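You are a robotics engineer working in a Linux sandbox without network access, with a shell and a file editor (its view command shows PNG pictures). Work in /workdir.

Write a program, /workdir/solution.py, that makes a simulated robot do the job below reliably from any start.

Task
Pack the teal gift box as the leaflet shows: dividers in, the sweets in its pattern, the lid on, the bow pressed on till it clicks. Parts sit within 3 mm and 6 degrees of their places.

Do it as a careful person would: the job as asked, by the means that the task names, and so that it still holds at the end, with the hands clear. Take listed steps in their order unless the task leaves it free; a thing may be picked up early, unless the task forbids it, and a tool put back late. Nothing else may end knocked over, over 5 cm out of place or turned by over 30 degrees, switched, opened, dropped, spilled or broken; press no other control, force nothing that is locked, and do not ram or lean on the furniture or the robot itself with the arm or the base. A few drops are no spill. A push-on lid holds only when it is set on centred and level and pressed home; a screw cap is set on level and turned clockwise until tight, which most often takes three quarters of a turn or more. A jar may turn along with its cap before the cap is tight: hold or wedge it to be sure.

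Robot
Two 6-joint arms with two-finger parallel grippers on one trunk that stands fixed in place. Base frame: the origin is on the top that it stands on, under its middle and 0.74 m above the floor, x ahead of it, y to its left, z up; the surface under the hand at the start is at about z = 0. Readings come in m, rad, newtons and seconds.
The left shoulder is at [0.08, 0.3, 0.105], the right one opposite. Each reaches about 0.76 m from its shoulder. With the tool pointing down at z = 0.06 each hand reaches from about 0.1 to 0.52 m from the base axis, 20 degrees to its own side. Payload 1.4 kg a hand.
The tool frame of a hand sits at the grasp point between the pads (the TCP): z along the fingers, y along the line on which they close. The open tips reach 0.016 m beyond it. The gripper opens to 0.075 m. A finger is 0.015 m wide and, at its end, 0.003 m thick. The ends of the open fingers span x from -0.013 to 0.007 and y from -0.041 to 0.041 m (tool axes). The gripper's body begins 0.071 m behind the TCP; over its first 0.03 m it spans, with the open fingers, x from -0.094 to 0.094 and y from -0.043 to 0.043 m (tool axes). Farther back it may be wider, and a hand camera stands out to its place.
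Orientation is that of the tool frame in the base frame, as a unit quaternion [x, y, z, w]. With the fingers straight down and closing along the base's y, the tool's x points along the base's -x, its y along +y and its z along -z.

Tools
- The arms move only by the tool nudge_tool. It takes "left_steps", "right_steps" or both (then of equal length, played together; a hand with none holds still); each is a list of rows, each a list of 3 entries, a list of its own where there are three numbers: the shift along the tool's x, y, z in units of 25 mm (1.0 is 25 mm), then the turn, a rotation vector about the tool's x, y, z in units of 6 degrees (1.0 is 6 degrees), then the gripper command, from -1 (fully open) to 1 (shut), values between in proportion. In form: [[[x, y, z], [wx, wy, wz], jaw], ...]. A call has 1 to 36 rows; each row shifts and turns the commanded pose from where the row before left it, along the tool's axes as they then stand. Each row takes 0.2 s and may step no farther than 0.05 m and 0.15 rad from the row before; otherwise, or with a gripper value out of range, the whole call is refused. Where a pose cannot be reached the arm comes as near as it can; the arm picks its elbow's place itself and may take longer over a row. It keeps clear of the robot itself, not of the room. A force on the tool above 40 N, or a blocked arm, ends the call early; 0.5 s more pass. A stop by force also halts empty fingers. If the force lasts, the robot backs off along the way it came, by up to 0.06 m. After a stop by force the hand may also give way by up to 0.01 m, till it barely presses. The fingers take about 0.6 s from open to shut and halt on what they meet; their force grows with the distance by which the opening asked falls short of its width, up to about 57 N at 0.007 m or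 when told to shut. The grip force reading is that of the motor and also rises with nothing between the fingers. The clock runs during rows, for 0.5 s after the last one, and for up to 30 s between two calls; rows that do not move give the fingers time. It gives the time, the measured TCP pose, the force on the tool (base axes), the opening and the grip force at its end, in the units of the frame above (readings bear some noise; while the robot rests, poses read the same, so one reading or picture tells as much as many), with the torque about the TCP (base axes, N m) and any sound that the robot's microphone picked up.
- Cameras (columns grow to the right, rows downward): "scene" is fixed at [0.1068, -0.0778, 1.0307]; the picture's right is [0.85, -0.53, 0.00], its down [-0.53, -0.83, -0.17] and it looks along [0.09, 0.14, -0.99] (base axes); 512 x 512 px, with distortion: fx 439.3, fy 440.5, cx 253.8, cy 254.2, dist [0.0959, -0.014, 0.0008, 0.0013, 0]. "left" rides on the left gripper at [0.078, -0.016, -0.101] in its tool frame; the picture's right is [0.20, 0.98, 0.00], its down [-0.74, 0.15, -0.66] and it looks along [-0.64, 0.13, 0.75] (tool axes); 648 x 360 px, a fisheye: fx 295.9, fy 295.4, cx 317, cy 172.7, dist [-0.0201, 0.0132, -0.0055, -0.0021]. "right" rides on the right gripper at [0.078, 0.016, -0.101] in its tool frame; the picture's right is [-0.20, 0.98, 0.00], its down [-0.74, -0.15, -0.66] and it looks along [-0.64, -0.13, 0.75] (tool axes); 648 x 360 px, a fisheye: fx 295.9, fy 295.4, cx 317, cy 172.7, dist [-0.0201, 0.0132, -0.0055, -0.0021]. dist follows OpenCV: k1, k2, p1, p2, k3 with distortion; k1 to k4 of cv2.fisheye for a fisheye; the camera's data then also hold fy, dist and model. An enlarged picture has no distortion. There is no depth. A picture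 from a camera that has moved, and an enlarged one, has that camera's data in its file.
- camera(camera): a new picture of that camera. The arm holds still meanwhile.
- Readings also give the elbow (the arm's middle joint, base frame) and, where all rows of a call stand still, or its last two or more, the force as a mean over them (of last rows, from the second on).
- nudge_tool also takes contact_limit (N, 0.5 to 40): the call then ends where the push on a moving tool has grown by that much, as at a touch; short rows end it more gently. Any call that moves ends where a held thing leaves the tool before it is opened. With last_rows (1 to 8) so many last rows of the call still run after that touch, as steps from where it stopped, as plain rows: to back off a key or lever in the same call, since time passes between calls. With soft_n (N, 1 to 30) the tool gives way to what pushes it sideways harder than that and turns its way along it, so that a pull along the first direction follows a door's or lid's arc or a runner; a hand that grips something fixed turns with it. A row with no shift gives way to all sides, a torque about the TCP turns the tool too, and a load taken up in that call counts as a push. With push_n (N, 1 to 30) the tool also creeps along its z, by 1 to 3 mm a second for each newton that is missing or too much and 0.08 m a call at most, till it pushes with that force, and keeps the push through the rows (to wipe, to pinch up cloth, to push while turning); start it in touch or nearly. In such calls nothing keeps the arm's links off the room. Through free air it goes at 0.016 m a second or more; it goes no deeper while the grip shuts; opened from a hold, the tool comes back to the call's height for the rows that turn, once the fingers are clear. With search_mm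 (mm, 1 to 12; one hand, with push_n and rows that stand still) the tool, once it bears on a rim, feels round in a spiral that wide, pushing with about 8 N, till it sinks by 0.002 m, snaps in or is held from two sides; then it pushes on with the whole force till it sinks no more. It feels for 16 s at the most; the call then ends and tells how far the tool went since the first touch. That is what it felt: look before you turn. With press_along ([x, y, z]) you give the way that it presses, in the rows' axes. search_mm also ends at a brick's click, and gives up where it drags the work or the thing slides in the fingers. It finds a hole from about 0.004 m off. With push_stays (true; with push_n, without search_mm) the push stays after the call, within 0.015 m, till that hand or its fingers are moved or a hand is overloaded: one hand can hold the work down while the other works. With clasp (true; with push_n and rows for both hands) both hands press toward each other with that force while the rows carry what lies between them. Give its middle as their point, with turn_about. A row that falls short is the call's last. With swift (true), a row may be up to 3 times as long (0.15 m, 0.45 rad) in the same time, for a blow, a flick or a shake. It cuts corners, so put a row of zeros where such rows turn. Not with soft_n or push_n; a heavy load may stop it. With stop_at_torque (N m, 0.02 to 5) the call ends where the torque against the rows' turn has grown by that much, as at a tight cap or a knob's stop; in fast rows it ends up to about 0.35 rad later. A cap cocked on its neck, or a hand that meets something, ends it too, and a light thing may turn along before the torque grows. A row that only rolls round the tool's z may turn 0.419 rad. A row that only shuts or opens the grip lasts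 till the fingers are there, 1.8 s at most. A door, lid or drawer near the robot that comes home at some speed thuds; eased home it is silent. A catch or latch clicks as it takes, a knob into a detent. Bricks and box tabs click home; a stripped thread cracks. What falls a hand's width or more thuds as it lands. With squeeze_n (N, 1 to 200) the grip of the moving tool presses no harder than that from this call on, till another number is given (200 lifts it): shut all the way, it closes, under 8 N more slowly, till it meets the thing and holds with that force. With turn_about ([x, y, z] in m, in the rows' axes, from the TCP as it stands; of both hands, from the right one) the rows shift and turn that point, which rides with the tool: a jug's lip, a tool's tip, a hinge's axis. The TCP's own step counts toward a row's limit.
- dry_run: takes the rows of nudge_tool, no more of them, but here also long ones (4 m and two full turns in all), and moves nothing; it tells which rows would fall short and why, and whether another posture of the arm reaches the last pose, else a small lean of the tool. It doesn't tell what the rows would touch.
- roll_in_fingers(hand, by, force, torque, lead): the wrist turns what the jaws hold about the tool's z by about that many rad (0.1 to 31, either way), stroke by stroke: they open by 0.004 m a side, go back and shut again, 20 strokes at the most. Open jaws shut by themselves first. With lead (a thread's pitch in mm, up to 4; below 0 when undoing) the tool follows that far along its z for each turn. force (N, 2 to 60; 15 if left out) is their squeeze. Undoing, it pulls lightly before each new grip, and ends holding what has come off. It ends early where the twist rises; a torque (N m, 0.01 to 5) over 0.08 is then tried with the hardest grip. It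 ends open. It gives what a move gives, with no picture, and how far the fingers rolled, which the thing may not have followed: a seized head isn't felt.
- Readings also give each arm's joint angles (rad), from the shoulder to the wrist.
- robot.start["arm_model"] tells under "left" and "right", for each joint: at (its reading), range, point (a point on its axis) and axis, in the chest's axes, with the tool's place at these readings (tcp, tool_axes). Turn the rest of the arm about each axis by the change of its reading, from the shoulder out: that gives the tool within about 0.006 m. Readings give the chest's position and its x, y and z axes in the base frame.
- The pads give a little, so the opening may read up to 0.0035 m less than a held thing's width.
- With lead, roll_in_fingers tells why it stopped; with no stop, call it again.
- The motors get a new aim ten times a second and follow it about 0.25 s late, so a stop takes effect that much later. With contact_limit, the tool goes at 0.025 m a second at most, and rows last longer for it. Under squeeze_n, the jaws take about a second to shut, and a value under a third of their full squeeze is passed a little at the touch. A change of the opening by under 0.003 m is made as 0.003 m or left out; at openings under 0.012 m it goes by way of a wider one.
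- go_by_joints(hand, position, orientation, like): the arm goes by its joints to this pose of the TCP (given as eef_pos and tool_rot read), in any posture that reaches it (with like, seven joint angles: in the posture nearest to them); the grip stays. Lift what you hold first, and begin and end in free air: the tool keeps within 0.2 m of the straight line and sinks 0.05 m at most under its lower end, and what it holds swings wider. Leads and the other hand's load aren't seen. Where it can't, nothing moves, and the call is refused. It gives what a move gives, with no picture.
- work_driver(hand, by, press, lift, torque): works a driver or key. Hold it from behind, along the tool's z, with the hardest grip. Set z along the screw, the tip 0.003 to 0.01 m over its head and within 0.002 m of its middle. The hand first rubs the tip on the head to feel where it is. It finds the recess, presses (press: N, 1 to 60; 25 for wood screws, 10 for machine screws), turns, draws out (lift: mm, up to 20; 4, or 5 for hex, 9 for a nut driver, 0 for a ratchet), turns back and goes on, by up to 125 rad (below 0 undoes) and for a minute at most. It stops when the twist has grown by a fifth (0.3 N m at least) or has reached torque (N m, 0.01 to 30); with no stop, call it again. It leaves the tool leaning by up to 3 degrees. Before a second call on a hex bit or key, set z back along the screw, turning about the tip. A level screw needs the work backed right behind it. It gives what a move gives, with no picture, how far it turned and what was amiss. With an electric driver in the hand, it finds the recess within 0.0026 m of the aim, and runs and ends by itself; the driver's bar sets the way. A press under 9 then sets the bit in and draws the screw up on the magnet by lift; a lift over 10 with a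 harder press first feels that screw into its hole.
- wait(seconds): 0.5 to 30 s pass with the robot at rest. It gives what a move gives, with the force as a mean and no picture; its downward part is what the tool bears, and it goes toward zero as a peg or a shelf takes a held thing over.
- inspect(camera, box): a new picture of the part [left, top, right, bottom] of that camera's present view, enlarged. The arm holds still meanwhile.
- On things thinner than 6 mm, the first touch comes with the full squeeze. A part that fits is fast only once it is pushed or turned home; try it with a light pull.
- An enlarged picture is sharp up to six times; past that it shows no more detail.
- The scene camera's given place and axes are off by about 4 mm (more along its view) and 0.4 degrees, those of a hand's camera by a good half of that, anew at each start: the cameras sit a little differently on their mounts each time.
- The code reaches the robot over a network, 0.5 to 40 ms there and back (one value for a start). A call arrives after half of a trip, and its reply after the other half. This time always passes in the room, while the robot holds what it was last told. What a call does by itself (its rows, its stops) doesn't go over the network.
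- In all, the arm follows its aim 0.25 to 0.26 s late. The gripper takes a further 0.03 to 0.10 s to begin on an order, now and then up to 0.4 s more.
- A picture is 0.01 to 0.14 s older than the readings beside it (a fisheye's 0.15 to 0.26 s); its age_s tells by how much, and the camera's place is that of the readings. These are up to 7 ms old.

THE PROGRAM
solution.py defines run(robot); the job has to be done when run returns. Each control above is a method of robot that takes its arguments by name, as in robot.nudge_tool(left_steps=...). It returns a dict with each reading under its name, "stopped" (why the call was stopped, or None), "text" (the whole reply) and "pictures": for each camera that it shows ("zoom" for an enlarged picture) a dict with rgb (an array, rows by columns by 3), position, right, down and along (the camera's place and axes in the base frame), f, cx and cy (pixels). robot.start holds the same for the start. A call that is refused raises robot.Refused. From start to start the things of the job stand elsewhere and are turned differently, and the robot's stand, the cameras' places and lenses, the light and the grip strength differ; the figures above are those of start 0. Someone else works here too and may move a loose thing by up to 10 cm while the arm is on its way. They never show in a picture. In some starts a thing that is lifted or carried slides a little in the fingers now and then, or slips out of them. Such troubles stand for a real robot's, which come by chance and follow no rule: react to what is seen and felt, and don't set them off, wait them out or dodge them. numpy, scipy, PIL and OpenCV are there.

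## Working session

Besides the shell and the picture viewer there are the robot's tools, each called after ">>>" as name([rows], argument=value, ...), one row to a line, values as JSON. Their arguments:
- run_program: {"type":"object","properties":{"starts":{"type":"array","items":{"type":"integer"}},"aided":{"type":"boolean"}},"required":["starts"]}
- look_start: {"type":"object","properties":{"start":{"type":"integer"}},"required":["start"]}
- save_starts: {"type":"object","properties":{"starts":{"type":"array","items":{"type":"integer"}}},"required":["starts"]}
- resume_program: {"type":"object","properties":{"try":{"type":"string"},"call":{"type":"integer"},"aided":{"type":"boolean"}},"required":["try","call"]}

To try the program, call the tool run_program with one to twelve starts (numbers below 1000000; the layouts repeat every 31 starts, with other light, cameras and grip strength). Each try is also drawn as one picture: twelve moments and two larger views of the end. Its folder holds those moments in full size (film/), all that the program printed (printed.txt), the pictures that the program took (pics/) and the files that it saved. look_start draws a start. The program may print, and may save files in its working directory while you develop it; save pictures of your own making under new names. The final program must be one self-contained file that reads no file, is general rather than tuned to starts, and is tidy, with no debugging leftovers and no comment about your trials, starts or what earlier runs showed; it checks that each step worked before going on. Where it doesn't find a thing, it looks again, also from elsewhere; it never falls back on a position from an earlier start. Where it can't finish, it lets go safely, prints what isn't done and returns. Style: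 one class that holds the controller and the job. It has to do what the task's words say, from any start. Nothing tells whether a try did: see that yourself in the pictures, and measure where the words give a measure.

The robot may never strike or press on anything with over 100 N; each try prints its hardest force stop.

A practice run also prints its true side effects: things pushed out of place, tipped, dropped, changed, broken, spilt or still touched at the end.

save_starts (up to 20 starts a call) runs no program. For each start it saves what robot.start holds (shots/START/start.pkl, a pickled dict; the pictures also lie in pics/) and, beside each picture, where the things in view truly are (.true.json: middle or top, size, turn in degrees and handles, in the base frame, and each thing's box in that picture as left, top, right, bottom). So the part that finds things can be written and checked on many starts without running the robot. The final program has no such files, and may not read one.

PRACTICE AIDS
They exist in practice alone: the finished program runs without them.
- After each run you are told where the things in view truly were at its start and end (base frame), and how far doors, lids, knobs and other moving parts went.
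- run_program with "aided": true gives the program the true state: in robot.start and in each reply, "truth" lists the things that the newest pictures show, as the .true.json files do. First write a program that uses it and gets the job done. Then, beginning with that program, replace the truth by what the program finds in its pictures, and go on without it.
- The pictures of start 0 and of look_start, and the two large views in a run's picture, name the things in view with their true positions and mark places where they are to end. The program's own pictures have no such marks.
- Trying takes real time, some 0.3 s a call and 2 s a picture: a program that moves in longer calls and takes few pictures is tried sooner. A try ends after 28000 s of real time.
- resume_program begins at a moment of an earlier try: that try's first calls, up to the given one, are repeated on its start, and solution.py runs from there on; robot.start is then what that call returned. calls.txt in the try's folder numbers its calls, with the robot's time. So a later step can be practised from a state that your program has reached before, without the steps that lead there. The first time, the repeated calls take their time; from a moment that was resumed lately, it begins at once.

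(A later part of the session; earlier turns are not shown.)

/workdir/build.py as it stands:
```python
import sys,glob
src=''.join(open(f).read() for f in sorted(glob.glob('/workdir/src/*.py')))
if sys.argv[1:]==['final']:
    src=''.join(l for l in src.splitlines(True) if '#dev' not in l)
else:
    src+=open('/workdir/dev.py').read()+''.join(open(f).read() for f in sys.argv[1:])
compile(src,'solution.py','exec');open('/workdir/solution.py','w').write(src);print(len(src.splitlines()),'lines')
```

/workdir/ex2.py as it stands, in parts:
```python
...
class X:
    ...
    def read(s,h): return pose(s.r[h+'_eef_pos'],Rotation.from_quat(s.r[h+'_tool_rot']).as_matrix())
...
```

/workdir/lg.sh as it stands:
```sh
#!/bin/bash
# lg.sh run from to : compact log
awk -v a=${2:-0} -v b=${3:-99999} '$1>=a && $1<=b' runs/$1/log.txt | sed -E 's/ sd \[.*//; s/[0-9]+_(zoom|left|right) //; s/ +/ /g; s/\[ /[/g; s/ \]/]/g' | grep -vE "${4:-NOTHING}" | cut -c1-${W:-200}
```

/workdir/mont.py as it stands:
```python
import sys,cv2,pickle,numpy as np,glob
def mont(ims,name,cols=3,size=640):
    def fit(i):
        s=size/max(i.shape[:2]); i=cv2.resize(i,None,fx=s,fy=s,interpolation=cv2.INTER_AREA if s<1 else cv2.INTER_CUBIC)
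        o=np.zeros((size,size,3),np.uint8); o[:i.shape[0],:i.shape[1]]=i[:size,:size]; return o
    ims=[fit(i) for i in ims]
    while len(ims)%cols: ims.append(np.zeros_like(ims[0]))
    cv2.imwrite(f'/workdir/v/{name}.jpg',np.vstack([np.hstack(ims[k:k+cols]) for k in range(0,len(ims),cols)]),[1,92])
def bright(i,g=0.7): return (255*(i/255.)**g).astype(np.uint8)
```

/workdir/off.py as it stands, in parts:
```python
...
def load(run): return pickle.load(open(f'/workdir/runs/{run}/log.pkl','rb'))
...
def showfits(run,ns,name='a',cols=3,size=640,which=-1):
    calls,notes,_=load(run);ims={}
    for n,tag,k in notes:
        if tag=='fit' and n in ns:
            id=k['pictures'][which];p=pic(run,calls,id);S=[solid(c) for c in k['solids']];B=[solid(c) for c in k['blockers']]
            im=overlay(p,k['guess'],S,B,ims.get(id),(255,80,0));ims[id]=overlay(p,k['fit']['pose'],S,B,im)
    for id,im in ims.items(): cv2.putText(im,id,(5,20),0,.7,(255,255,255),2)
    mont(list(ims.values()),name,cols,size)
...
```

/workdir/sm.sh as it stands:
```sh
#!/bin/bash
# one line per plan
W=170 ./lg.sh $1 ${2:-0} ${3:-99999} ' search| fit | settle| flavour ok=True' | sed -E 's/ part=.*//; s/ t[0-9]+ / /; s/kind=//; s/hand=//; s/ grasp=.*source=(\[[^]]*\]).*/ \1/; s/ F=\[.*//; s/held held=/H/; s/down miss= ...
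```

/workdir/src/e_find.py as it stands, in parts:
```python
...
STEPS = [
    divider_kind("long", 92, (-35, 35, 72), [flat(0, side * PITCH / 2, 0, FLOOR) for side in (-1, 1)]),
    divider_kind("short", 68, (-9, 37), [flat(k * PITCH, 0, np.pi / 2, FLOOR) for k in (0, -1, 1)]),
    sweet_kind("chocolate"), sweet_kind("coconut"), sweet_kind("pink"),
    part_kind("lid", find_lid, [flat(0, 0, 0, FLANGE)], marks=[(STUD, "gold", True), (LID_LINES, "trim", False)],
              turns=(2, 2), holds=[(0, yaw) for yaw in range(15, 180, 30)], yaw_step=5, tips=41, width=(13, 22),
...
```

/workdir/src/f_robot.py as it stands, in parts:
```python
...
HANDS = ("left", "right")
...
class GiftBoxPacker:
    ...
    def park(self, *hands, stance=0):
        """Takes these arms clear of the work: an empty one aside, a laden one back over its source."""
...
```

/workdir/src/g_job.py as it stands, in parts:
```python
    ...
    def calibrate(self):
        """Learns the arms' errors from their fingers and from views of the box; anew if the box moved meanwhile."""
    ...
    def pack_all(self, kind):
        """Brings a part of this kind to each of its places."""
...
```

```bash
cd /workdir; cat > e9.py <<'E'

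def experiment(p):
    p.calibrate()
    for kind in STEPS[-2:]: p.pack_all(kind)
    p.park(*HANDS)
E
python build.py e9.py
```

```text
1620 lines
```

>>> run_program(starts=[31,38,46,55], aided=true)

```text
start 31: the program ran to its end; ended at 798 s after 489 calls; force stops 0; side effects: none; picture: runs/021_start31/film.png
truly, at the start (base frame, m): teal gift box middle [0.16, 0.069, 0.013], turned 81.0 degrees; long divider middle [0.168, 0.349, 0.017], turned -69.0 degrees; long divider middle [0.201, 0.362, 0.017], turned -69.0 degrees; short divider middle [0.234, 0.375, 0.017], turned -69.0 degrees; short divider middle [0.266, 0.387, 0.017], turned -69.0 degrees; short divider middle [0.299, 0.4, 0.017], turned -69.0 degrees; chocolate sweet middle [0.179, -0.108, 0.019], turned -86.0 degrees; chocolate sweet middle [0.183, -0.168, 0.019], turned -49.0 degrees; chocolate sweet middle [0.187, -0.228, 0.019], turned -12.0 degrees; chocolate sweet middle [0.192, -0.288, 0.019], turned 25.0 degrees; coconut sweet middle [0.239, -0.104, 0.019], turned -49.0 degrees; coconut sweet middle [0.243, -0.164, 0.019], turned -12.0 degrees; coconut sweet middle [0.247, -0.223, 0.019], turned 25.0 degrees; coconut sweet middle [0.252, -0.283, 0.019], turned 62.0 degrees; pink sweet middle [0.299, -0.099, 0.019], turned -12.0 degrees; pink sweet middle [0.303, -0.159, 0.019], turned 25.0 degrees
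truly, at the end (base frame, m): teal gift box middle [0.164, 0.07, 0.013], turned 81.0 degrees; long divider middle [0.168, 0.349, 0.017], turned -69.0 degrees; long divider middle [0.201, 0.362, 0.017], turned -69.0 degrees; short divider middle [0.234, 0.375, 0.017], turned -69.0 degrees; short divider middle [0.266, 0.387, 0.017], turned -69.0 degrees; short divider middle [0.299, 0.4, 0.017], turned -69.0 degrees; chocolate sweet middle [0.179, -0.108, 0.019], turned -86.0 degrees; chocolate sweet middle [0.183, -0.168, 0.019], turned -49.0 degrees; chocolate sweet middle [0.187, -0.228, 0.019], turned -12.0 degrees; chocolate sweet middle [0.192, -0.288, 0.019], turned 25.0 degrees; coconut sweet middle [0.239, -0.104, 0.019], turned -49.0 degrees; coconut sweet middle [0.243, -0.164, 0.019], turned -12.0 degrees; coconut sweet middle [0.247, -0.223, 0.019], turned 25.0 degrees; coconut sweet middle [0.252, -0.283, 0.019], turned 62.0 degrees; pink sweet middle [0.299, -0.099, 0.019], turned -12.0 degrees; pink sweet middle [0.303, -0.159, 0.019], turned 25.0 degrees
real 967 s cpu 69

start 38: the program ran to its end; ended at 689 s after 452 calls; force stops 0; side effects: none; picture: runs/021_start38/film.png
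truly, at the start (base frame, m): teal gift box middle [0.228, 0.124, 0.013], turned 77.0 degrees; long divider middle [0.184, 0.367, 0.017], turned -87.0 degrees; long divider middle [0.219, 0.369, 0.017], turned -87.0 degrees; short divider middle [0.253, 0.371, 0.017], turned -87.0 degrees; short divider middle [0.288, 0.373, 0.017], turned -87.0 degrees; short divider middle [0.323, 0.375, 0.017], turned -87.0 degrees; chocolate sweet middle [0.239, -0.107, 0.019], turned -91.0 degrees; chocolate sweet middle [0.238, -0.167, 0.019], turned -54.0 degrees; chocolate sweet middle [0.237, -0.227, 0.019], turned -17.0 degrees; chocolate sweet middle [0.236, -0.287, 0.019], turned 20.0 degrees; coconut sweet middle [0.299, -0.108, 0.019], turned -54.0 degrees; coconut sweet middle [0.298, -0.168, 0.019], turned -17.0 degrees; coconut sweet middle [0.297, -0.228, 0.019], turned 20.0 degrees; coconut sweet middle [0.296, -0.288, 0.019], turned 57.0 degrees; pink sweet middle [0.359, -0.109, 0.019], turned -17.0 degrees; pink sweet middle [0.358, -0.169, 0.019], turned 20.0 degrees
truly, at the end (base frame, m): teal gift box middle [0.227, 0.125, 0.013], turned 78.0 degrees; long divider middle [0.184, 0.367, 0.017], turned -87.0 degrees; long divider middle [0.219, 0.369, 0.017], turned -87.0 degrees; short divider middle [0.253, 0.371, 0.017], turned -87.0 degrees; short divider middle [0.288, 0.373, 0.017], turned -87.0 degrees; short divider middle [0.323, 0.375, 0.017], turned -87.0 degrees; chocolate sweet middle [0.239, -0.107, 0.019], turned -91.0 degrees; chocolate sweet middle [0.238, -0.167, 0.019], turned -54.0 degrees; chocolate sweet middle [0.237, -0.227, 0.019], turned -17.0 degrees; chocolate sweet middle [0.236, -0.287, 0.019], turned 20.0 degrees; coconut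 sweet middle [0.299, -0.108, 0.019], turned -54.0 degrees; coconut sweet middle [0.298, -0.168, 0.019], turned -17.0 degrees; coconut sweet middle [0.297, -0.228, 0.019], turned 20.0 degrees; coconut sweet middle [0.296, -0.288, 0.019], turned 57.0 degrees; pink sweet middle [0.359, -0.109, 0.019], turned -17.0 degrees; pink sweet middle [0.358, -0.169, 0.019], turned 20.0 degrees
real 836 s cpu 65

start 46: the program ran to its end; ended at 240 s after 115 calls; force stops 0; side effects: none; picture: runs/021_start46/film.png
truly, at the start (base frame, m): teal gift box middle [0.252, 0.186, 0.013], turned 88.0 degrees; long divider middle [0.143, 0.427, 0.017], turned -77.0 degrees; long divider middle [0.177, 0.434, 0.017], turned -77.0 degrees; short divider middle [0.211, 0.442, 0.017], turned -77.0 degrees; short divider middle [0.246, 0.45, 0.017], turned -77.0 degrees; short divider middle [0.28, 0.457, 0.017], turned -77.0 degrees; chocolate sweet middle [0.168, 0.02, 0.019], turned -89.0 degrees; chocolate sweet middle [0.168, -0.04, 0.019], turned -52.0 degrees; chocolate sweet middle [0.169, -0.1, 0.019], turned -15.0 degrees; chocolate sweet middle [0.17, -0.16, 0.019], turned 22.0 degrees; coconut sweet middle [0.228, 0.02, 0.019], turned -52.0 degrees; coconut sweet middle [0.228, -0.04, 0.019], turned -15.0 degrees; coconut sweet middle [0.229, -0.1, 0.019], turned 22.0 degrees; coconut sweet middle [0.23, -0.16, 0.019], turned 59.0 degrees; pink sweet middle [0.288, 0.021, 0.019], turned -15.0 degrees; pink sweet middle [0.288, -0.039, 0.019], turned 22.0 degrees
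truly, at the end (base frame, m): teal gift box middle [0.252, 0.186, 0.013], turned 88.0 degrees; long divider middle [0.143, 0.427, 0.017], turned -77.0 degrees; long divider middle [0.177, 0.434, 0.017], turned -77.0 degrees; short divider middle [0.211, 0.442, 0.017], turned -77.0 degrees; short divider middle [0.246, 0.45, 0.017], turned -77.0 degrees; short divider middle [0.28, 0.457, 0.017], turned -77.0 degrees; chocolate sweet middle [0.168, 0.02, 0.019], turned -89.0 degrees; chocolate sweet middle [0.168, -0.04, 0.019], turned -52.0 degrees; chocolate sweet middle [0.169, -0.1, 0.019], turned -15.0 degrees; chocolate sweet middle [0.17, -0.16, 0.019], turned 22.0 degrees; coconut sweet middle [0.228, 0.02, 0.019], turned -52.0 degrees; coconut sweet middle [0.228, -0.04, 0.019], turned -15.0 degrees; coconut sweet middle [0.229, -0.1, 0.019], turned 22.0 degrees; coconut sweet middle [0.23, -0.16, 0.019], turned 59.0 degrees; pink sweet middle [0.288, 0.021, 0.019], turned -15.0 degrees; pink sweet middle [0.288, -0.039, 0.019], turned 22.0 degrees
real 272 s cpu 17

start 55: the program ran to its end; ended at 730 s after 446 calls; force stops 0; side effects: none; picture: runs/021_start55/film.png
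truly, at the start (base frame, m): teal gift box middle [0.223, 0.212, 0.013], turned 99.0 degrees; long divider middle [0.123, 0.469, 0.017], turned -86.0 degrees; long divider middle [0.158, 0.472, 0.017], turned -86.0 degrees; short divider middle [0.193, 0.475, 0.017], turned -86.0 degrees; short divider middle [0.228, 0.477, 0.017], turned -86.0 degrees; short divider middle [0.262, 0.48, 0.017], turned -86.0 degrees; chocolate sweet middle [0.32, -0.001, 0.019], turned -85.0 degrees; chocolate sweet middle [0.326, -0.061, 0.019], turned -48.0 degrees; chocolate sweet middle [0.332, -0.121, 0.019], turned -11.0 degrees; chocolate sweet middle [0.337, -0.18, 0.019], turned 26.0 degrees; coconut sweet middle [0.38, 0.005, 0.019], turned -48.0 degrees; coconut sweet middle [0.386, -0.055, 0.019], turned -11.0 degrees; coconut sweet middle [0.391, -0.115, 0.019], turned 26.0 degrees; coconut sweet middle [0.397, -0.175, 0.019], turned 63.0 degrees; pink sweet middle [0.44, 0.01, 0.019], turned -11.0 degrees; pink sweet middle [0.445, -0.049, 0.019], turned 26.0 degrees
truly, at the end (base frame, m): teal gift box middle [0.223, 0.212, 0.013], turned 99.0 degrees; long divider middle [0.123, 0.469, 0.017], turned -86.0 degrees; long divider middle [0.158, 0.472, 0.017], turned -86.0 degrees; short divider middle [0.193, 0.475, 0.017], turned -86.0 degrees; short divider middle [0.228, 0.477, 0.017], turned -86.0 degrees; short divider middle [0.262, 0.48, 0.017], turned -86.0 degrees; chocolate sweet middle [0.32, -0.001, 0.019], turned -85.0 degrees; chocolate sweet middle [0.326, -0.061, 0.019], turned -48.0 degrees; chocolate sweet middle [0.332, -0.121, 0.019], turned -11.0 degrees; chocolate sweet middle [0.337, -0.18, 0.019], turned 26.0 degrees; coconut sweet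 middle [0.38, 0.005, 0.019], turned -48.0 degrees; coconut sweet middle [0.386, -0.055, 0.019], turned -11.0 degrees; coconut sweet middle [0.391, -0.115, 0.019], turned 26.0 degrees; coconut sweet middle [0.397, -0.175, 0.019], turned 63.0 degrees; pink sweet middle [0.44, 0.01, 0.019], turned -11.0 degrees; pink sweet middle [0.445, -0.049, 0.019], turned 26.0 degrees
real 877 s cpu 67
```

```bash
cd /workdir; for s in 31 38 46 55; do echo == $s; grep calibrated runs/021_start$s/log.txt; WW=260 ./sm.sh 021_start$s 40 | head -6; done; grep -h " press " runs/021_start46/log.txt | sed 's/left_joint.*chest axes//' | cut -c1-1400
```

```text
== 31
47 t102 calibrated sighted=6 shift=[-0.   0.   0.   0.2  0.1  0. ]
|calibrated sighted=6 shift=[-0. 0. 0. 0.2 0.1 0.]
47 lid left 3.111 [408.5 129. 0.]|FAIL None
63 lid left 5.312 [408. 129.5 0.]|creep miss=[-0.1 0.2 -2.4]|D[-0.2 0.6 -0.6]|G17.0,56.7|H[8.2 -0.4 56.6] [65.2 -157.2 -6.4] o17.0|creep miss=[0.5 0.9 -1.2]|D[-0.4 0.3 -0.6]|press text=t: 192.9 |left_eef_pos: [0.1577, 0.0704, 0.0654] |left_tool_rot: [0.446, 0.
94 bow left 0.014 [416.5 337.6 0.]|creep miss=[-0. 1.1 -2.2]|D[-1.5 -0.1 -0.1]|G43.5,57.0|FAIL ('left', 0)
186 bow left 10.09 [416.6 339. 0.]|creep miss=[0.2 1.3 -1.]|D[-0.4 -0.8 -1.]|G43.5,57.3|FAIL ('left', 0)
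275 bow left 20.164 [417.9 339.5 0.]|creep miss=[-0.6 -0.5 -3.2]|D[1. 0.2 1.5]|G43.5,57.3|FAIL ('left', 0)
== 38
46 t102 calibrated sighted=6 shift=[-0.  -0.  -0.  -0.   0.1 -0. ]
|calibrated sighted=6 shift=[-0. -0. -0. -0. 0.1 -0.]
46 lid left 3.271 [439.5 61. 0.]|creep miss=[-0.4 0.4 1.2]|D[-0.6 0. 1.1]|G16.9,55.8|H[7.7 -0.1 54.5] [104.5 -136.5 -9.] o16.8|D[-0. 0.3 -0.5]|press text=t: 163.4 |left_eef_pos: [0.2235, 0.1188, 0.0616] |left_tool_rot: [0.226, 0.969, -0.042, 0.091] |left_force
86 bow left 0.023 [394.4 248.6 0.]|creep miss=[1.8 0.5 -2.4]|D[1.4 -0.3 0.4]|G43.3,55.5|FAIL ('left', 0)
168 bow left 10.081 [397.5 249.7 0.]|creep miss=[0.3 0.1 -3.1]|D[0.3 0.3 0.9]|G43.3,56.2|FAIL ('left', 0)
250 bow left 20.163 [399.3 249. 0.]|creep miss=[-1.3 0.4 -1.8]|D[0.6 0.8 0.7]|G43.3,56.4|FAIL ('left', 0)
334 bow left 30.163 [400.3 248.8 0.]|creep miss=[-0.9 0.5 -1.1]|D[-1.1 0.2 0.1]|G43.3,55.8|FAIL ('left', 0)
== 46
46 t98 calibrated sighted=6 shift=[ 0.1 -0.   0.3 -0.1 -0.2 -0. ]
|calibrated sighted=6 shift=[0.1 -0. 0.3 -0.1 -0.2 -0.]
46 lid left 3.765 [488.2 190.2 0.]|creep miss=[1. -1.3 1.2]|D[0.8 -0.1 -0.4]|G17.0,54.0|H[6. 0.1 56.7] [104.6 -136.7 -8.7] o17.0|creep miss=[-0.7 1.1 -2.1]|D[-0.7 -0. -0.6]|press text=t: 157.5 |left_eef_pos: [0.2494, 0.19, 0.0603] |left_tool_rot: [0.136, 0.988
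85 bow left 0.267 [490.5 330.5 0.]|creep miss=[-2.4 -0.3 -4.9]|D[-0. -0.2 1.1]|G43.4,53.9|H[0.1 0.2 18.6] [123.2 -122. -8.4] o43.4|creep miss=[-0.4 0.5 -2.8]|D[-0.5 0.2 -2.1]|press text=t: 226.0 |left_eef_pos: [0.2504, 0.1894, 0.0607] |left_tool_rot: [0.257, 0

== 55
45 t96 calibrated sighted=6 shift=[ 0.  -0.   0.4 -0.2 -0.2 -0. ]
|calibrated sighted=6 shift=[0. -0. 0.4 -0.2 -0.2 -0.]
45 lid left 3.11 [420.8 199.8 0.]|creep miss=[0.1 0.4 -2.7]|D[-0.4 1. -0.7]|G16.8,51.1|H[0.6 -0.2 57.4] [-178.1 23.5 0.5] o16.8|creep miss=[0.4 0.7 -1.1]|D[0.9 -0.3 -0.2]|press text=t: 159.8 |left_eef_pos: [0.2189, 0.2116, 0.0625] |left_tool_rot: [0.723, 0.69,
85 bow left 0.044 [403.3 475.9 0.]|creep miss=[-3.5 -0.4 -4.2]|D[-0. 0.5 3.2]|G43.3,51.4|FAIL ('left', 0)
168 bow left 10.045 [403.7 477.8 0.]|creep miss=[-2. -0.4 -2.]|D[0.4 0.2 3.4]|G43.3,51.0|FAIL ('left', 0)
250 bow left 20.174 [402.7 475.4 0.]|D[0.1 -0.4 -1.2]|G43.5,51.6|FAIL ('left', 0)
334 bow left 30.174 [403.8 474.4 0.]|creep miss=[-2. -0.9 -0.9]|D[0.6 -0.5 3.]|G43.3,51.1|FAIL ('left', 0)
79 t158 press text=t: 157.5 | left_eef_pos: [0.2494, 0.19, 0.0603] | left_tool_rot: [0.136, 0.988, -0.014, 0.067] | left_force: [3.0, -1.1, 10.6] | left_mean force: [3.12, -1.91, 10.16] | left_wrist_torque: [0.21, 0.13, -0.01] | left_opening: 0.017 | left_grip_force: 54.1 | : [[1.0, 0.0, 0.0001], [0.0, 1.0, 0.0001], [-0.0001, -0.0001, 1.0]]
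109 t226 press text=t: 226.0 | left_eef_pos: [0.2504, 0.1894, 0.0607] | left_tool_rot: [0.257, 0.963, -0.034, 0.071] | left_force: [0.8, 1.6, 10.9] | left_mean force: [-0.38, 0.41, 11.06] | left_wrist_torque: [-0.01, 0.1, 0.05] | left_opening: 0.0434 | left_grip_force: 54.4 | : [[1.0, 0.0, 0.0001], [0.0, 1.0, 0.0001], [-0.0001, -0.0001, 1.0]]
```

View /workdir/runs/021_start46/film.png

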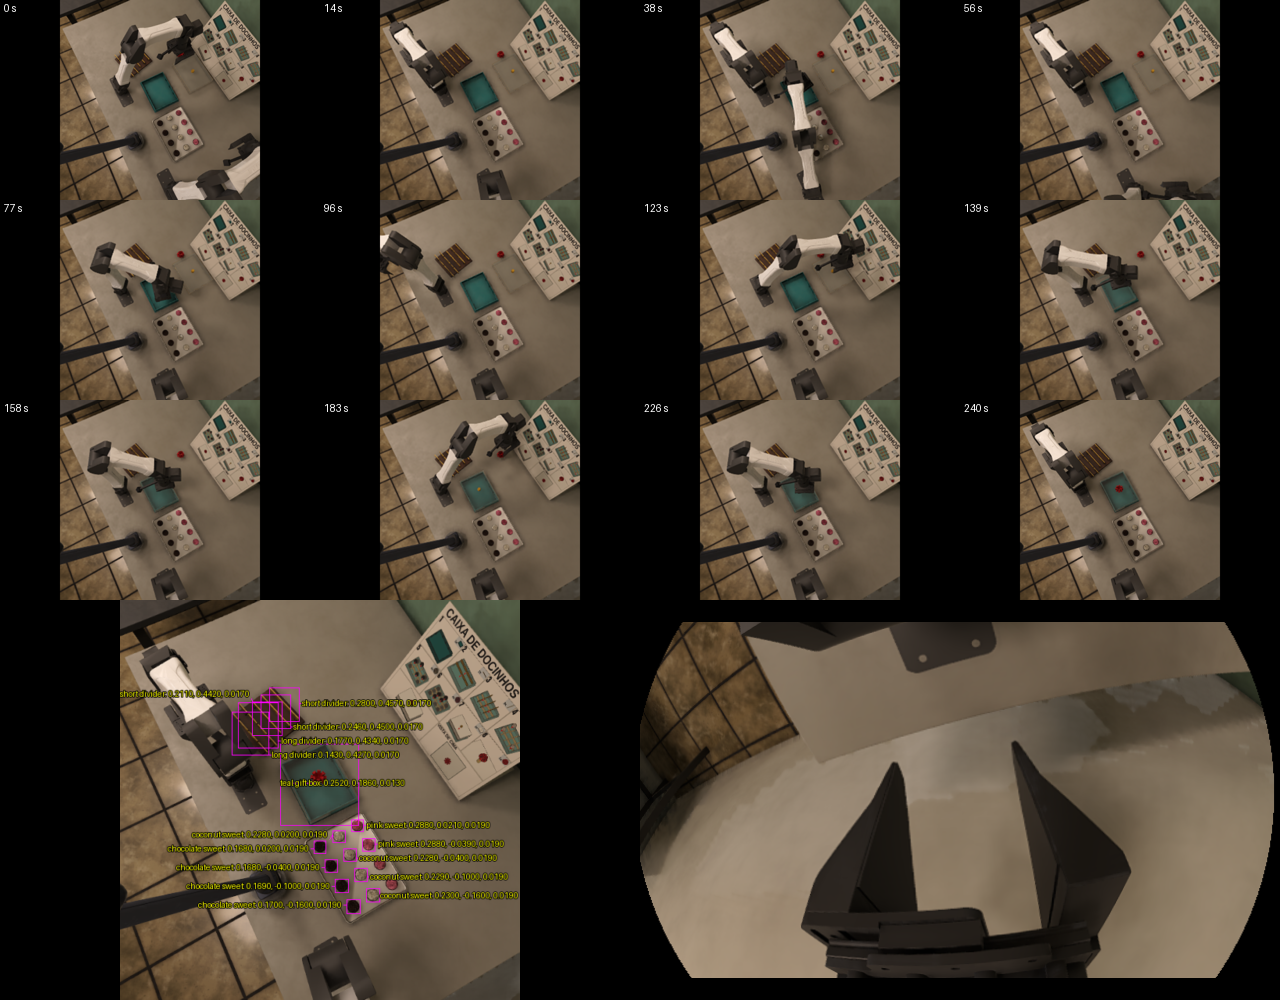

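```bash
cd /workdir; python - <<'E'
exec(open('off.py').read())
calls,notes,_=load('021_start46')
for n in (79,109):
    print(n,{k:v for k,v in calls[n][1].items() if 'steps' not in k},[l for l in calls[n][2]['text'].split('\n') if not l.startswith(('right_','chest','left_j','left_e','left_t','left_w'))], calls[n][2]['stopped'],[k for k in calls[n][2] if not k.startswith(('left','right'))])
E
W=140 ./lg.sh 021_start46 76 115 ' press '; W=140 ./lg.sh 021_start38 92 112;
```

```text
79 {'push_n': 10, 'press_along': [0.1261007298379882, 0.00897077949016303, 0.9919768802999724]} ['t: 157.5', 'left_force: [3.0, -1.1, 10.6]', 'left_mean force: [3.12, -1.91, 10.16]', 'left_opening: 0.017', 'left_grip_force: 54.1', "left joints allow a turn about the tool's z of: [2.443, -1.92]"] None ['stopped', 'text', 't', 'chest position', 'chest axes', 'truth', 'pictures']
109 {'push_n': 30, 'press_along': [0.11608460993730672, 0.025085318087434538, 0.9929224995699087], 'search_mm': 4} ['t: 226.0', 'left_force: [0.8, 1.6, 10.9]', 'left_mean force: [-0.38, 0.41, 11.06]', 'left_opening: 0.0434', 'left_grip_force: 54.4', "left joints allow a turn about the tool's z of: [2.094, -2.269]", 'the left tool went since the first touch: [0.0003, 0.0001, -0.0004]'] None ['stopped', 'text', 't', 'the left tool went since the first touch', 'chest position', 'chest axes', 'truth', 'pictures']
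76 t150 fit gold share 1.00 n 23 d [0. 0.2 -0.1] [-0.1 0. -0.]
76 t150 fit trim share 0.87 n 814 d [-0. -0.3 0.] [0.1 -0. -0.]
76 t150 settle miss=[-0.3 0.3 1.5 -0.1 -0.3 0.] error=1.331
76 t150 held held=[6. 0.1 56.7] [104.6 -136.7 -8.7] opening=17.0
77 t153 creep miss=[-0.7 1.1 -2.1]
78 t154 down miss=[-0.7 -0. -0.6] F=[1.6, -1.4, -0.7]
79 t158 pressed miss=[-0.8 0.6 0.4] F=[3.0, -1.1, 10.6] clicked=False
84 t164 fit veiled teal share 0.98 n 305 d [0.1 0.1 -0.1] [-0. 0.1 -0.]
85 t164 fit gold share 1.00 n 62 d [-0.7 0.1 0.5] [-0. -0. 0.3]
85 t164 fit trim share 0.82 n 354 d [-0.3 -1. 0.1] [-0.5 0.2 -0.1]
85 t164 check miss=[-0. 0.7 0.2] tilt=0.274
85 t164 search name=bow looks=1 found=[[490.0, 330.0]]
85 t164 plan kind=bow hand=left cost=0.267 grasp=[-0. -0. 19.8] [-127.3 127.3 0.] source=[490.5 330.5 0.] [0. 0. 180.] index=0
87 t174 fit red share 0.71 n 134 d [0.5 0.1 -0.3] [0.3 0.1 0.1]
90 t184 fit red share 0.79 n 132 d [1.4 0.4 0.6] [-0.4 0.3 0.1]
90 t184 settle miss=[0.5 -0.4 2.2 0.2 -0.1 0.2] error=1.08
91 t186 creep miss=[-2.4 -0.3 -4.9]
92 t188 down miss=[-0. -0.2 1.1] part=[492.9 329.6 0.] [0. 0. -83.4] F=[7.6, 0.7, 1.0]
93 t189 grip opening=43.4 F=53.9 held=[-0.2 -0. -1.2] [0. 0.4 -0.]
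97 t198 fit gold share 0.94 n 30 d [-0.1 0.9 -0.4] [0.1 -0. 0.]
98 t198 fit red share 0.82 n 106 d [-0.2 0.4 0.] [1.7 0.7 -0.4]
101 t201 fit gold share 1.00 n 44 d [0.7 -0.5 0.] [0. 0. 0.1]
102 t201 fit red share 0.81 n 105 d [-0. 0.2 -0.1] [0.2 0. -0.]
102 t201 settle miss=[-1.2 -0.6 0.1 0. 0.4 0.1] error=1.319
105 t205 fit gold share 1.00 n 43 d [-0.6 0.2 -0.3] [0. 0. 0.]
106 t205 fit red share 0.79 n 102 d [-0. 0.1 -0.] [0.2 0. -0.1]
106 t205 settle miss=[0.3 0. -0.3 0.2 0.1 0.1] error=0.404
106 t205 held held=[0.1 0.2 18.6] [123.2 -122. -8.4] opening=43.4
107 t208 creep miss=[-0.4 0.5 -2.8]
108 t209 down miss=[-0.5 0.2 -2.1] F=[0.3, -0.7, 3.6]
109 t226 pressed miss=[-0.4 1.2 -1.4] F=[0.8, 1.6, 10.9] clicked=False
114 t232 fit red share 0.62 n 78 d [-2.6 -0.3 0.8] [0. 0.3 0.6]
114 t232 check miss=[-0.4 2. 2.1] tilt=2.658
92 t185 down miss=[1.4 -0.3 0.4] part=[394.6 251.4 -0.] [0. 0. 12.4] F=[0.2, -0.5, 1.0]
93 t187 grip opening=43.3 F=55.5 held=[-1.4 0. -0.4] [0. -0.2 0.]
97 t195 fit gold share 0.00 n 0 d [0. 0. 0.] [0. 0. 0.]
97 t195 search name=box looks=0 found=[]
105 t200 search name=box looks=1 found=[[226.0, 123.0]]
106 t200 fit gold share 1.00 n 26 d [0.2 1.4 -0.] [-0. -0. -0.]
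109 t208 fit gold share 1.00 n 7 d [0.2 -0.4 0.] [-0. -0. -0.1]
109 t208 search name=box looks=0 found=[]
```

```bash
cd /workdir; sed -n '105,112p' runs/021_start46/calls.txt | cut -c1-150; cat > solution.py <<'E'
def run(robot):
    def show(r): print([l for l in r['text'].split('\n') if not l.startswith(('right_','chest','left_j','left j','left_el','left_t','left_w','left_g'))],r['stopped'])
    show(robot.start)
    z=[[[0,0,0],[0,0,0],1.0]]
    for f in (10,15,20,30,30):
        show(robot.nudge_tool(left_steps=z*10,push_n=f,press_along=[0.116,0.025,0.993]))
    for k in range(4):
        show(robot.nudge_tool(left_steps=[[[-.116*.16,-.025*.16,-.993*.16],[0,0,0],1.0]]+z))
E
```

```text
105 204.7 s inspect
106 204.8 s inspect
107 207.7 s nudge_tool
108 208.9 s nudge_tool
109 226.0 s nudge_tool
110 227.1 s nudge_tool
111 229.0 s nudge_tool
112 232.0 s nudge_tool
```

>>> resume_program(try="021_start46", call=108)

```text
start 46: the program ran to its end; ended at 225 s after 9 calls; force stops 0; side effects: gift bow is still touched; picture: runs/022_start46/film.png
truly, at the start (base frame, m): teal gift box middle [0.252, 0.186, 0.013], turned 88.0 degrees; long divider middle [0.143, 0.427, 0.017], turned -77.0 degrees; long divider middle [0.177, 0.434, 0.017], turned -77.0 degrees; short divider middle [0.211, 0.442, 0.017], turned -77.0 degrees; short divider middle [0.246, 0.45, 0.017], turned -77.0 degrees; short divider middle [0.28, 0.457, 0.017], turned -77.0 degrees; chocolate sweet middle [0.168, 0.02, 0.019], turned -89.0 degrees; chocolate sweet middle [0.168, -0.04, 0.019], turned -52.0 degrees; chocolate sweet middle [0.169, -0.1, 0.019], turned -15.0 degrees; chocolate sweet middle [0.17, -0.16, 0.019], turned 22.0 degrees; coconut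 sweet middle [0.228, 0.02, 0.019], turned -52.0 degrees; coconut sweet middle [0.228, -0.04, 0.019], turned -15.0 degrees; coconut sweet middle [0.229, -0.1, 0.019], turned 22.0 degrees; coconut sweet middle [0.23, -0.16, 0.019], turned 59.0 degrees; pink sweet middle [0.288, 0.021, 0.019], turned -15.0 degrees; pink sweet middle [0.288, -0.039, 0.019], turned 22.0 degrees
truly, at the end (base frame, m): teal gift box middle [0.253, 0.186, 0.013], turned 88.0 degrees; long divider middle [0.143, 0.427, 0.017], turned -77.0 degrees; short divider middle [0.211, 0.442, 0.017], turned -77.0 degrees; short divider middle [0.246, 0.45, 0.017], turned -77.0 degrees; short divider middle [0.28, 0.457, 0.017], turned -77.0 degrees; chocolate sweet middle [0.168, 0.02, 0.019], turned -89.0 degrees; chocolate sweet middle [0.168, -0.04, 0.019], turned -52.0 degrees; chocolate sweet middle [0.169, -0.1, 0.019], turned -15.0 degrees; chocolate sweet middle [0.17, -0.16, 0.019], turned 22.0 degrees; coconut sweet middle [0.228, 0.02, 0.019], turned -52.0 degrees; coconut sweet middle [0.228, -0.04, 0.019], turned -15.0 degrees; coconut sweet middle [0.229, -0.1, 0.019], turned 22.0 degrees; coconut sweet middle [0.23, -0.16, 0.019], turned 59.0 degrees; pink sweet middle [0.288, 0.021, 0.019], turned -15.0 degrees; pink sweet middle [0.288, -0.039, 0.019], turned 22.0 degrees; pink sweet middle [0.289, -0.099, 0.019], turned 59.0 degrees
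['t: 208.9', 'left_eef_pos: [0.2508, 0.1902, 0.0617]', 'left_force: [-1.4, -1.0, 3.0]', 'left_opening: 0.0434'] None
['t: 211.4', 'left_eef_pos: [0.2508, 0.19, 0.061]', 'left_force: [1.9, -1.9, 13.5]', 'left_mean force: [1.52, -0.88, 11.77]', 'left_opening: 0.0434'] None
['t: 213.9', 'left_eef_pos: [0.2508, 0.1901, 0.06]', 'left_force: [1.5, 0.6, 15.8]', 'left_mean force: [1.25, -0.9, 16.38]', 'left_opening: 0.0434', 'heard: snap'] None
['t: 216.4', 'left_eef_pos: [0.2509, 0.1898, 0.0597]', 'left_force: [0.0, -0.5, 21.3]', 'left_mean force: [0.59, -0.38, 21.11]', 'left_opening: 0.0434'] None
['t: 218.9', 'left_eef_pos: [0.2493, 0.1906, 0.0557]', 'left_force: [-0.6, 0.4, 31.1]', 'left_mean force: [-0.81, 0.81, 29.06]', 'left_opening: 0.0434'] None
['t: 221.4', 'left_eef_pos: [0.2497, 0.1905, 0.0557]', 'left_force: [-2.4, 1.5, 32.0]', 'left_mean force: [-1.85, 0.79, 31.7]', 'left_opening: 0.0434'] None
['t: 222.4', 'left_eef_pos: [0.2498, 0.1905, 0.0558]', 'left_force: [-1.2, 0.3, 30.3]', 'left_opening: 0.0434'] None
['t: 223.3', 'left_eef_pos: [0.2509, 0.1894, 0.0573]', 'left_force: [-1.5, 1.4, 25.7]', 'left_opening: 0.0434'] None
['t: 224.2', 'left_eef_pos: [0.251, 0.1893, 0.0578]', 'left_force: [-2.1, 1.7, 22.0]', 'left_opening: 0.0434'] None
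['t: 225.1', 'left_eef_pos: [0.2511, 0.189, 0.0587]', 'left_force: [-3.3, 2.5, 18.1]', 'left_opening: 0.0434'] None
```

```bash
cd /workdir; W=140 ./lg.sh 021_start31 47 75; python - <<'E'
exec(open('build.py').read())
exec(open('off.py').read())
showfits('021_start31',[50,51,52,53,54,55,66,67],'a',3,560)
E
```

```text
47 t102 fit teal share 0.99 n 285 d [3.5 -2.2 -0.3] [0.4 -0.4 0.2]
47 t102 calibrated sighted=6 shift=[-0. 0. 0. 0.2 0.1 0.]
47 t102 search name=lid looks=1 found=[[409.0, 129.0]]
47 t102 plan kind=lid hand=left cost=3.111 grasp=[-0. -0. 56.8] [-68.9 166.3 0.] source=[408.5 129. 0.] [0. 0. 180.] index=0
51 t123 fit gold share 1.00 n 68 d [0.6 1.9 -4.5] [-0.3 -0.4 0.3]
52 t123 fit trim share 0.39 n 270 d [-2.2 0.3 3.1] [1.9 0.2 -0.1]
52 t123 failed fetched=None
52 t123 search name=lid looks=0 found=[]
63 t141 search name=lid looks=1 found=[[408.0, 130.0]]
63 t141 plan kind=lid hand=left cost=5.312 grasp=[0.7 -2.7 56.6] [-137.6 105.6 12.] source=[408. 129.5 0.] [0. 0. 180.] index=0
66 t157 fit gold share 0.99 n 69 d [-0.2 1.4 -1.4] [-0.3 0. 0.3]
67 t157 fit trim share 0.87 n 796 d [-0.1 0.1 0.2] [0.3 0.4 0.]
69 t165 fit gold share 1.00 n 63 d [1.6 0.1 -0.5] [-0. 0. 0.]
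70 t165 fit trim share 0.75 n 820 d [-0.3 -0.5 0.4] [0.3 0.1 0.2]
70 t165 settle miss=[-0. -1.8 -0.2 0.3 -0.2 0.1] error=2.379
72 t169 fit gold share 1.00 n 62 d [1.1 0.1 -0.] [-0. -0. -0.]
73 t169 fit trim share 0.80 n 802 d [-0.1 -0.7 0.2] [0.1 0.1 -0.2]
73 t169 settle miss=[-0.9 -1.2 1.4 -0.1 -0. -0.1] error=2.065
74 t171 creep miss=[-0.1 0.2 -2.4]
75 t172 down miss=[-0.2 0.6 -0.6] part=[407.4 128.2 -0.] [0. -0. -88.5] F=[0.3, 0.2, 1.3]
1615 lines
```

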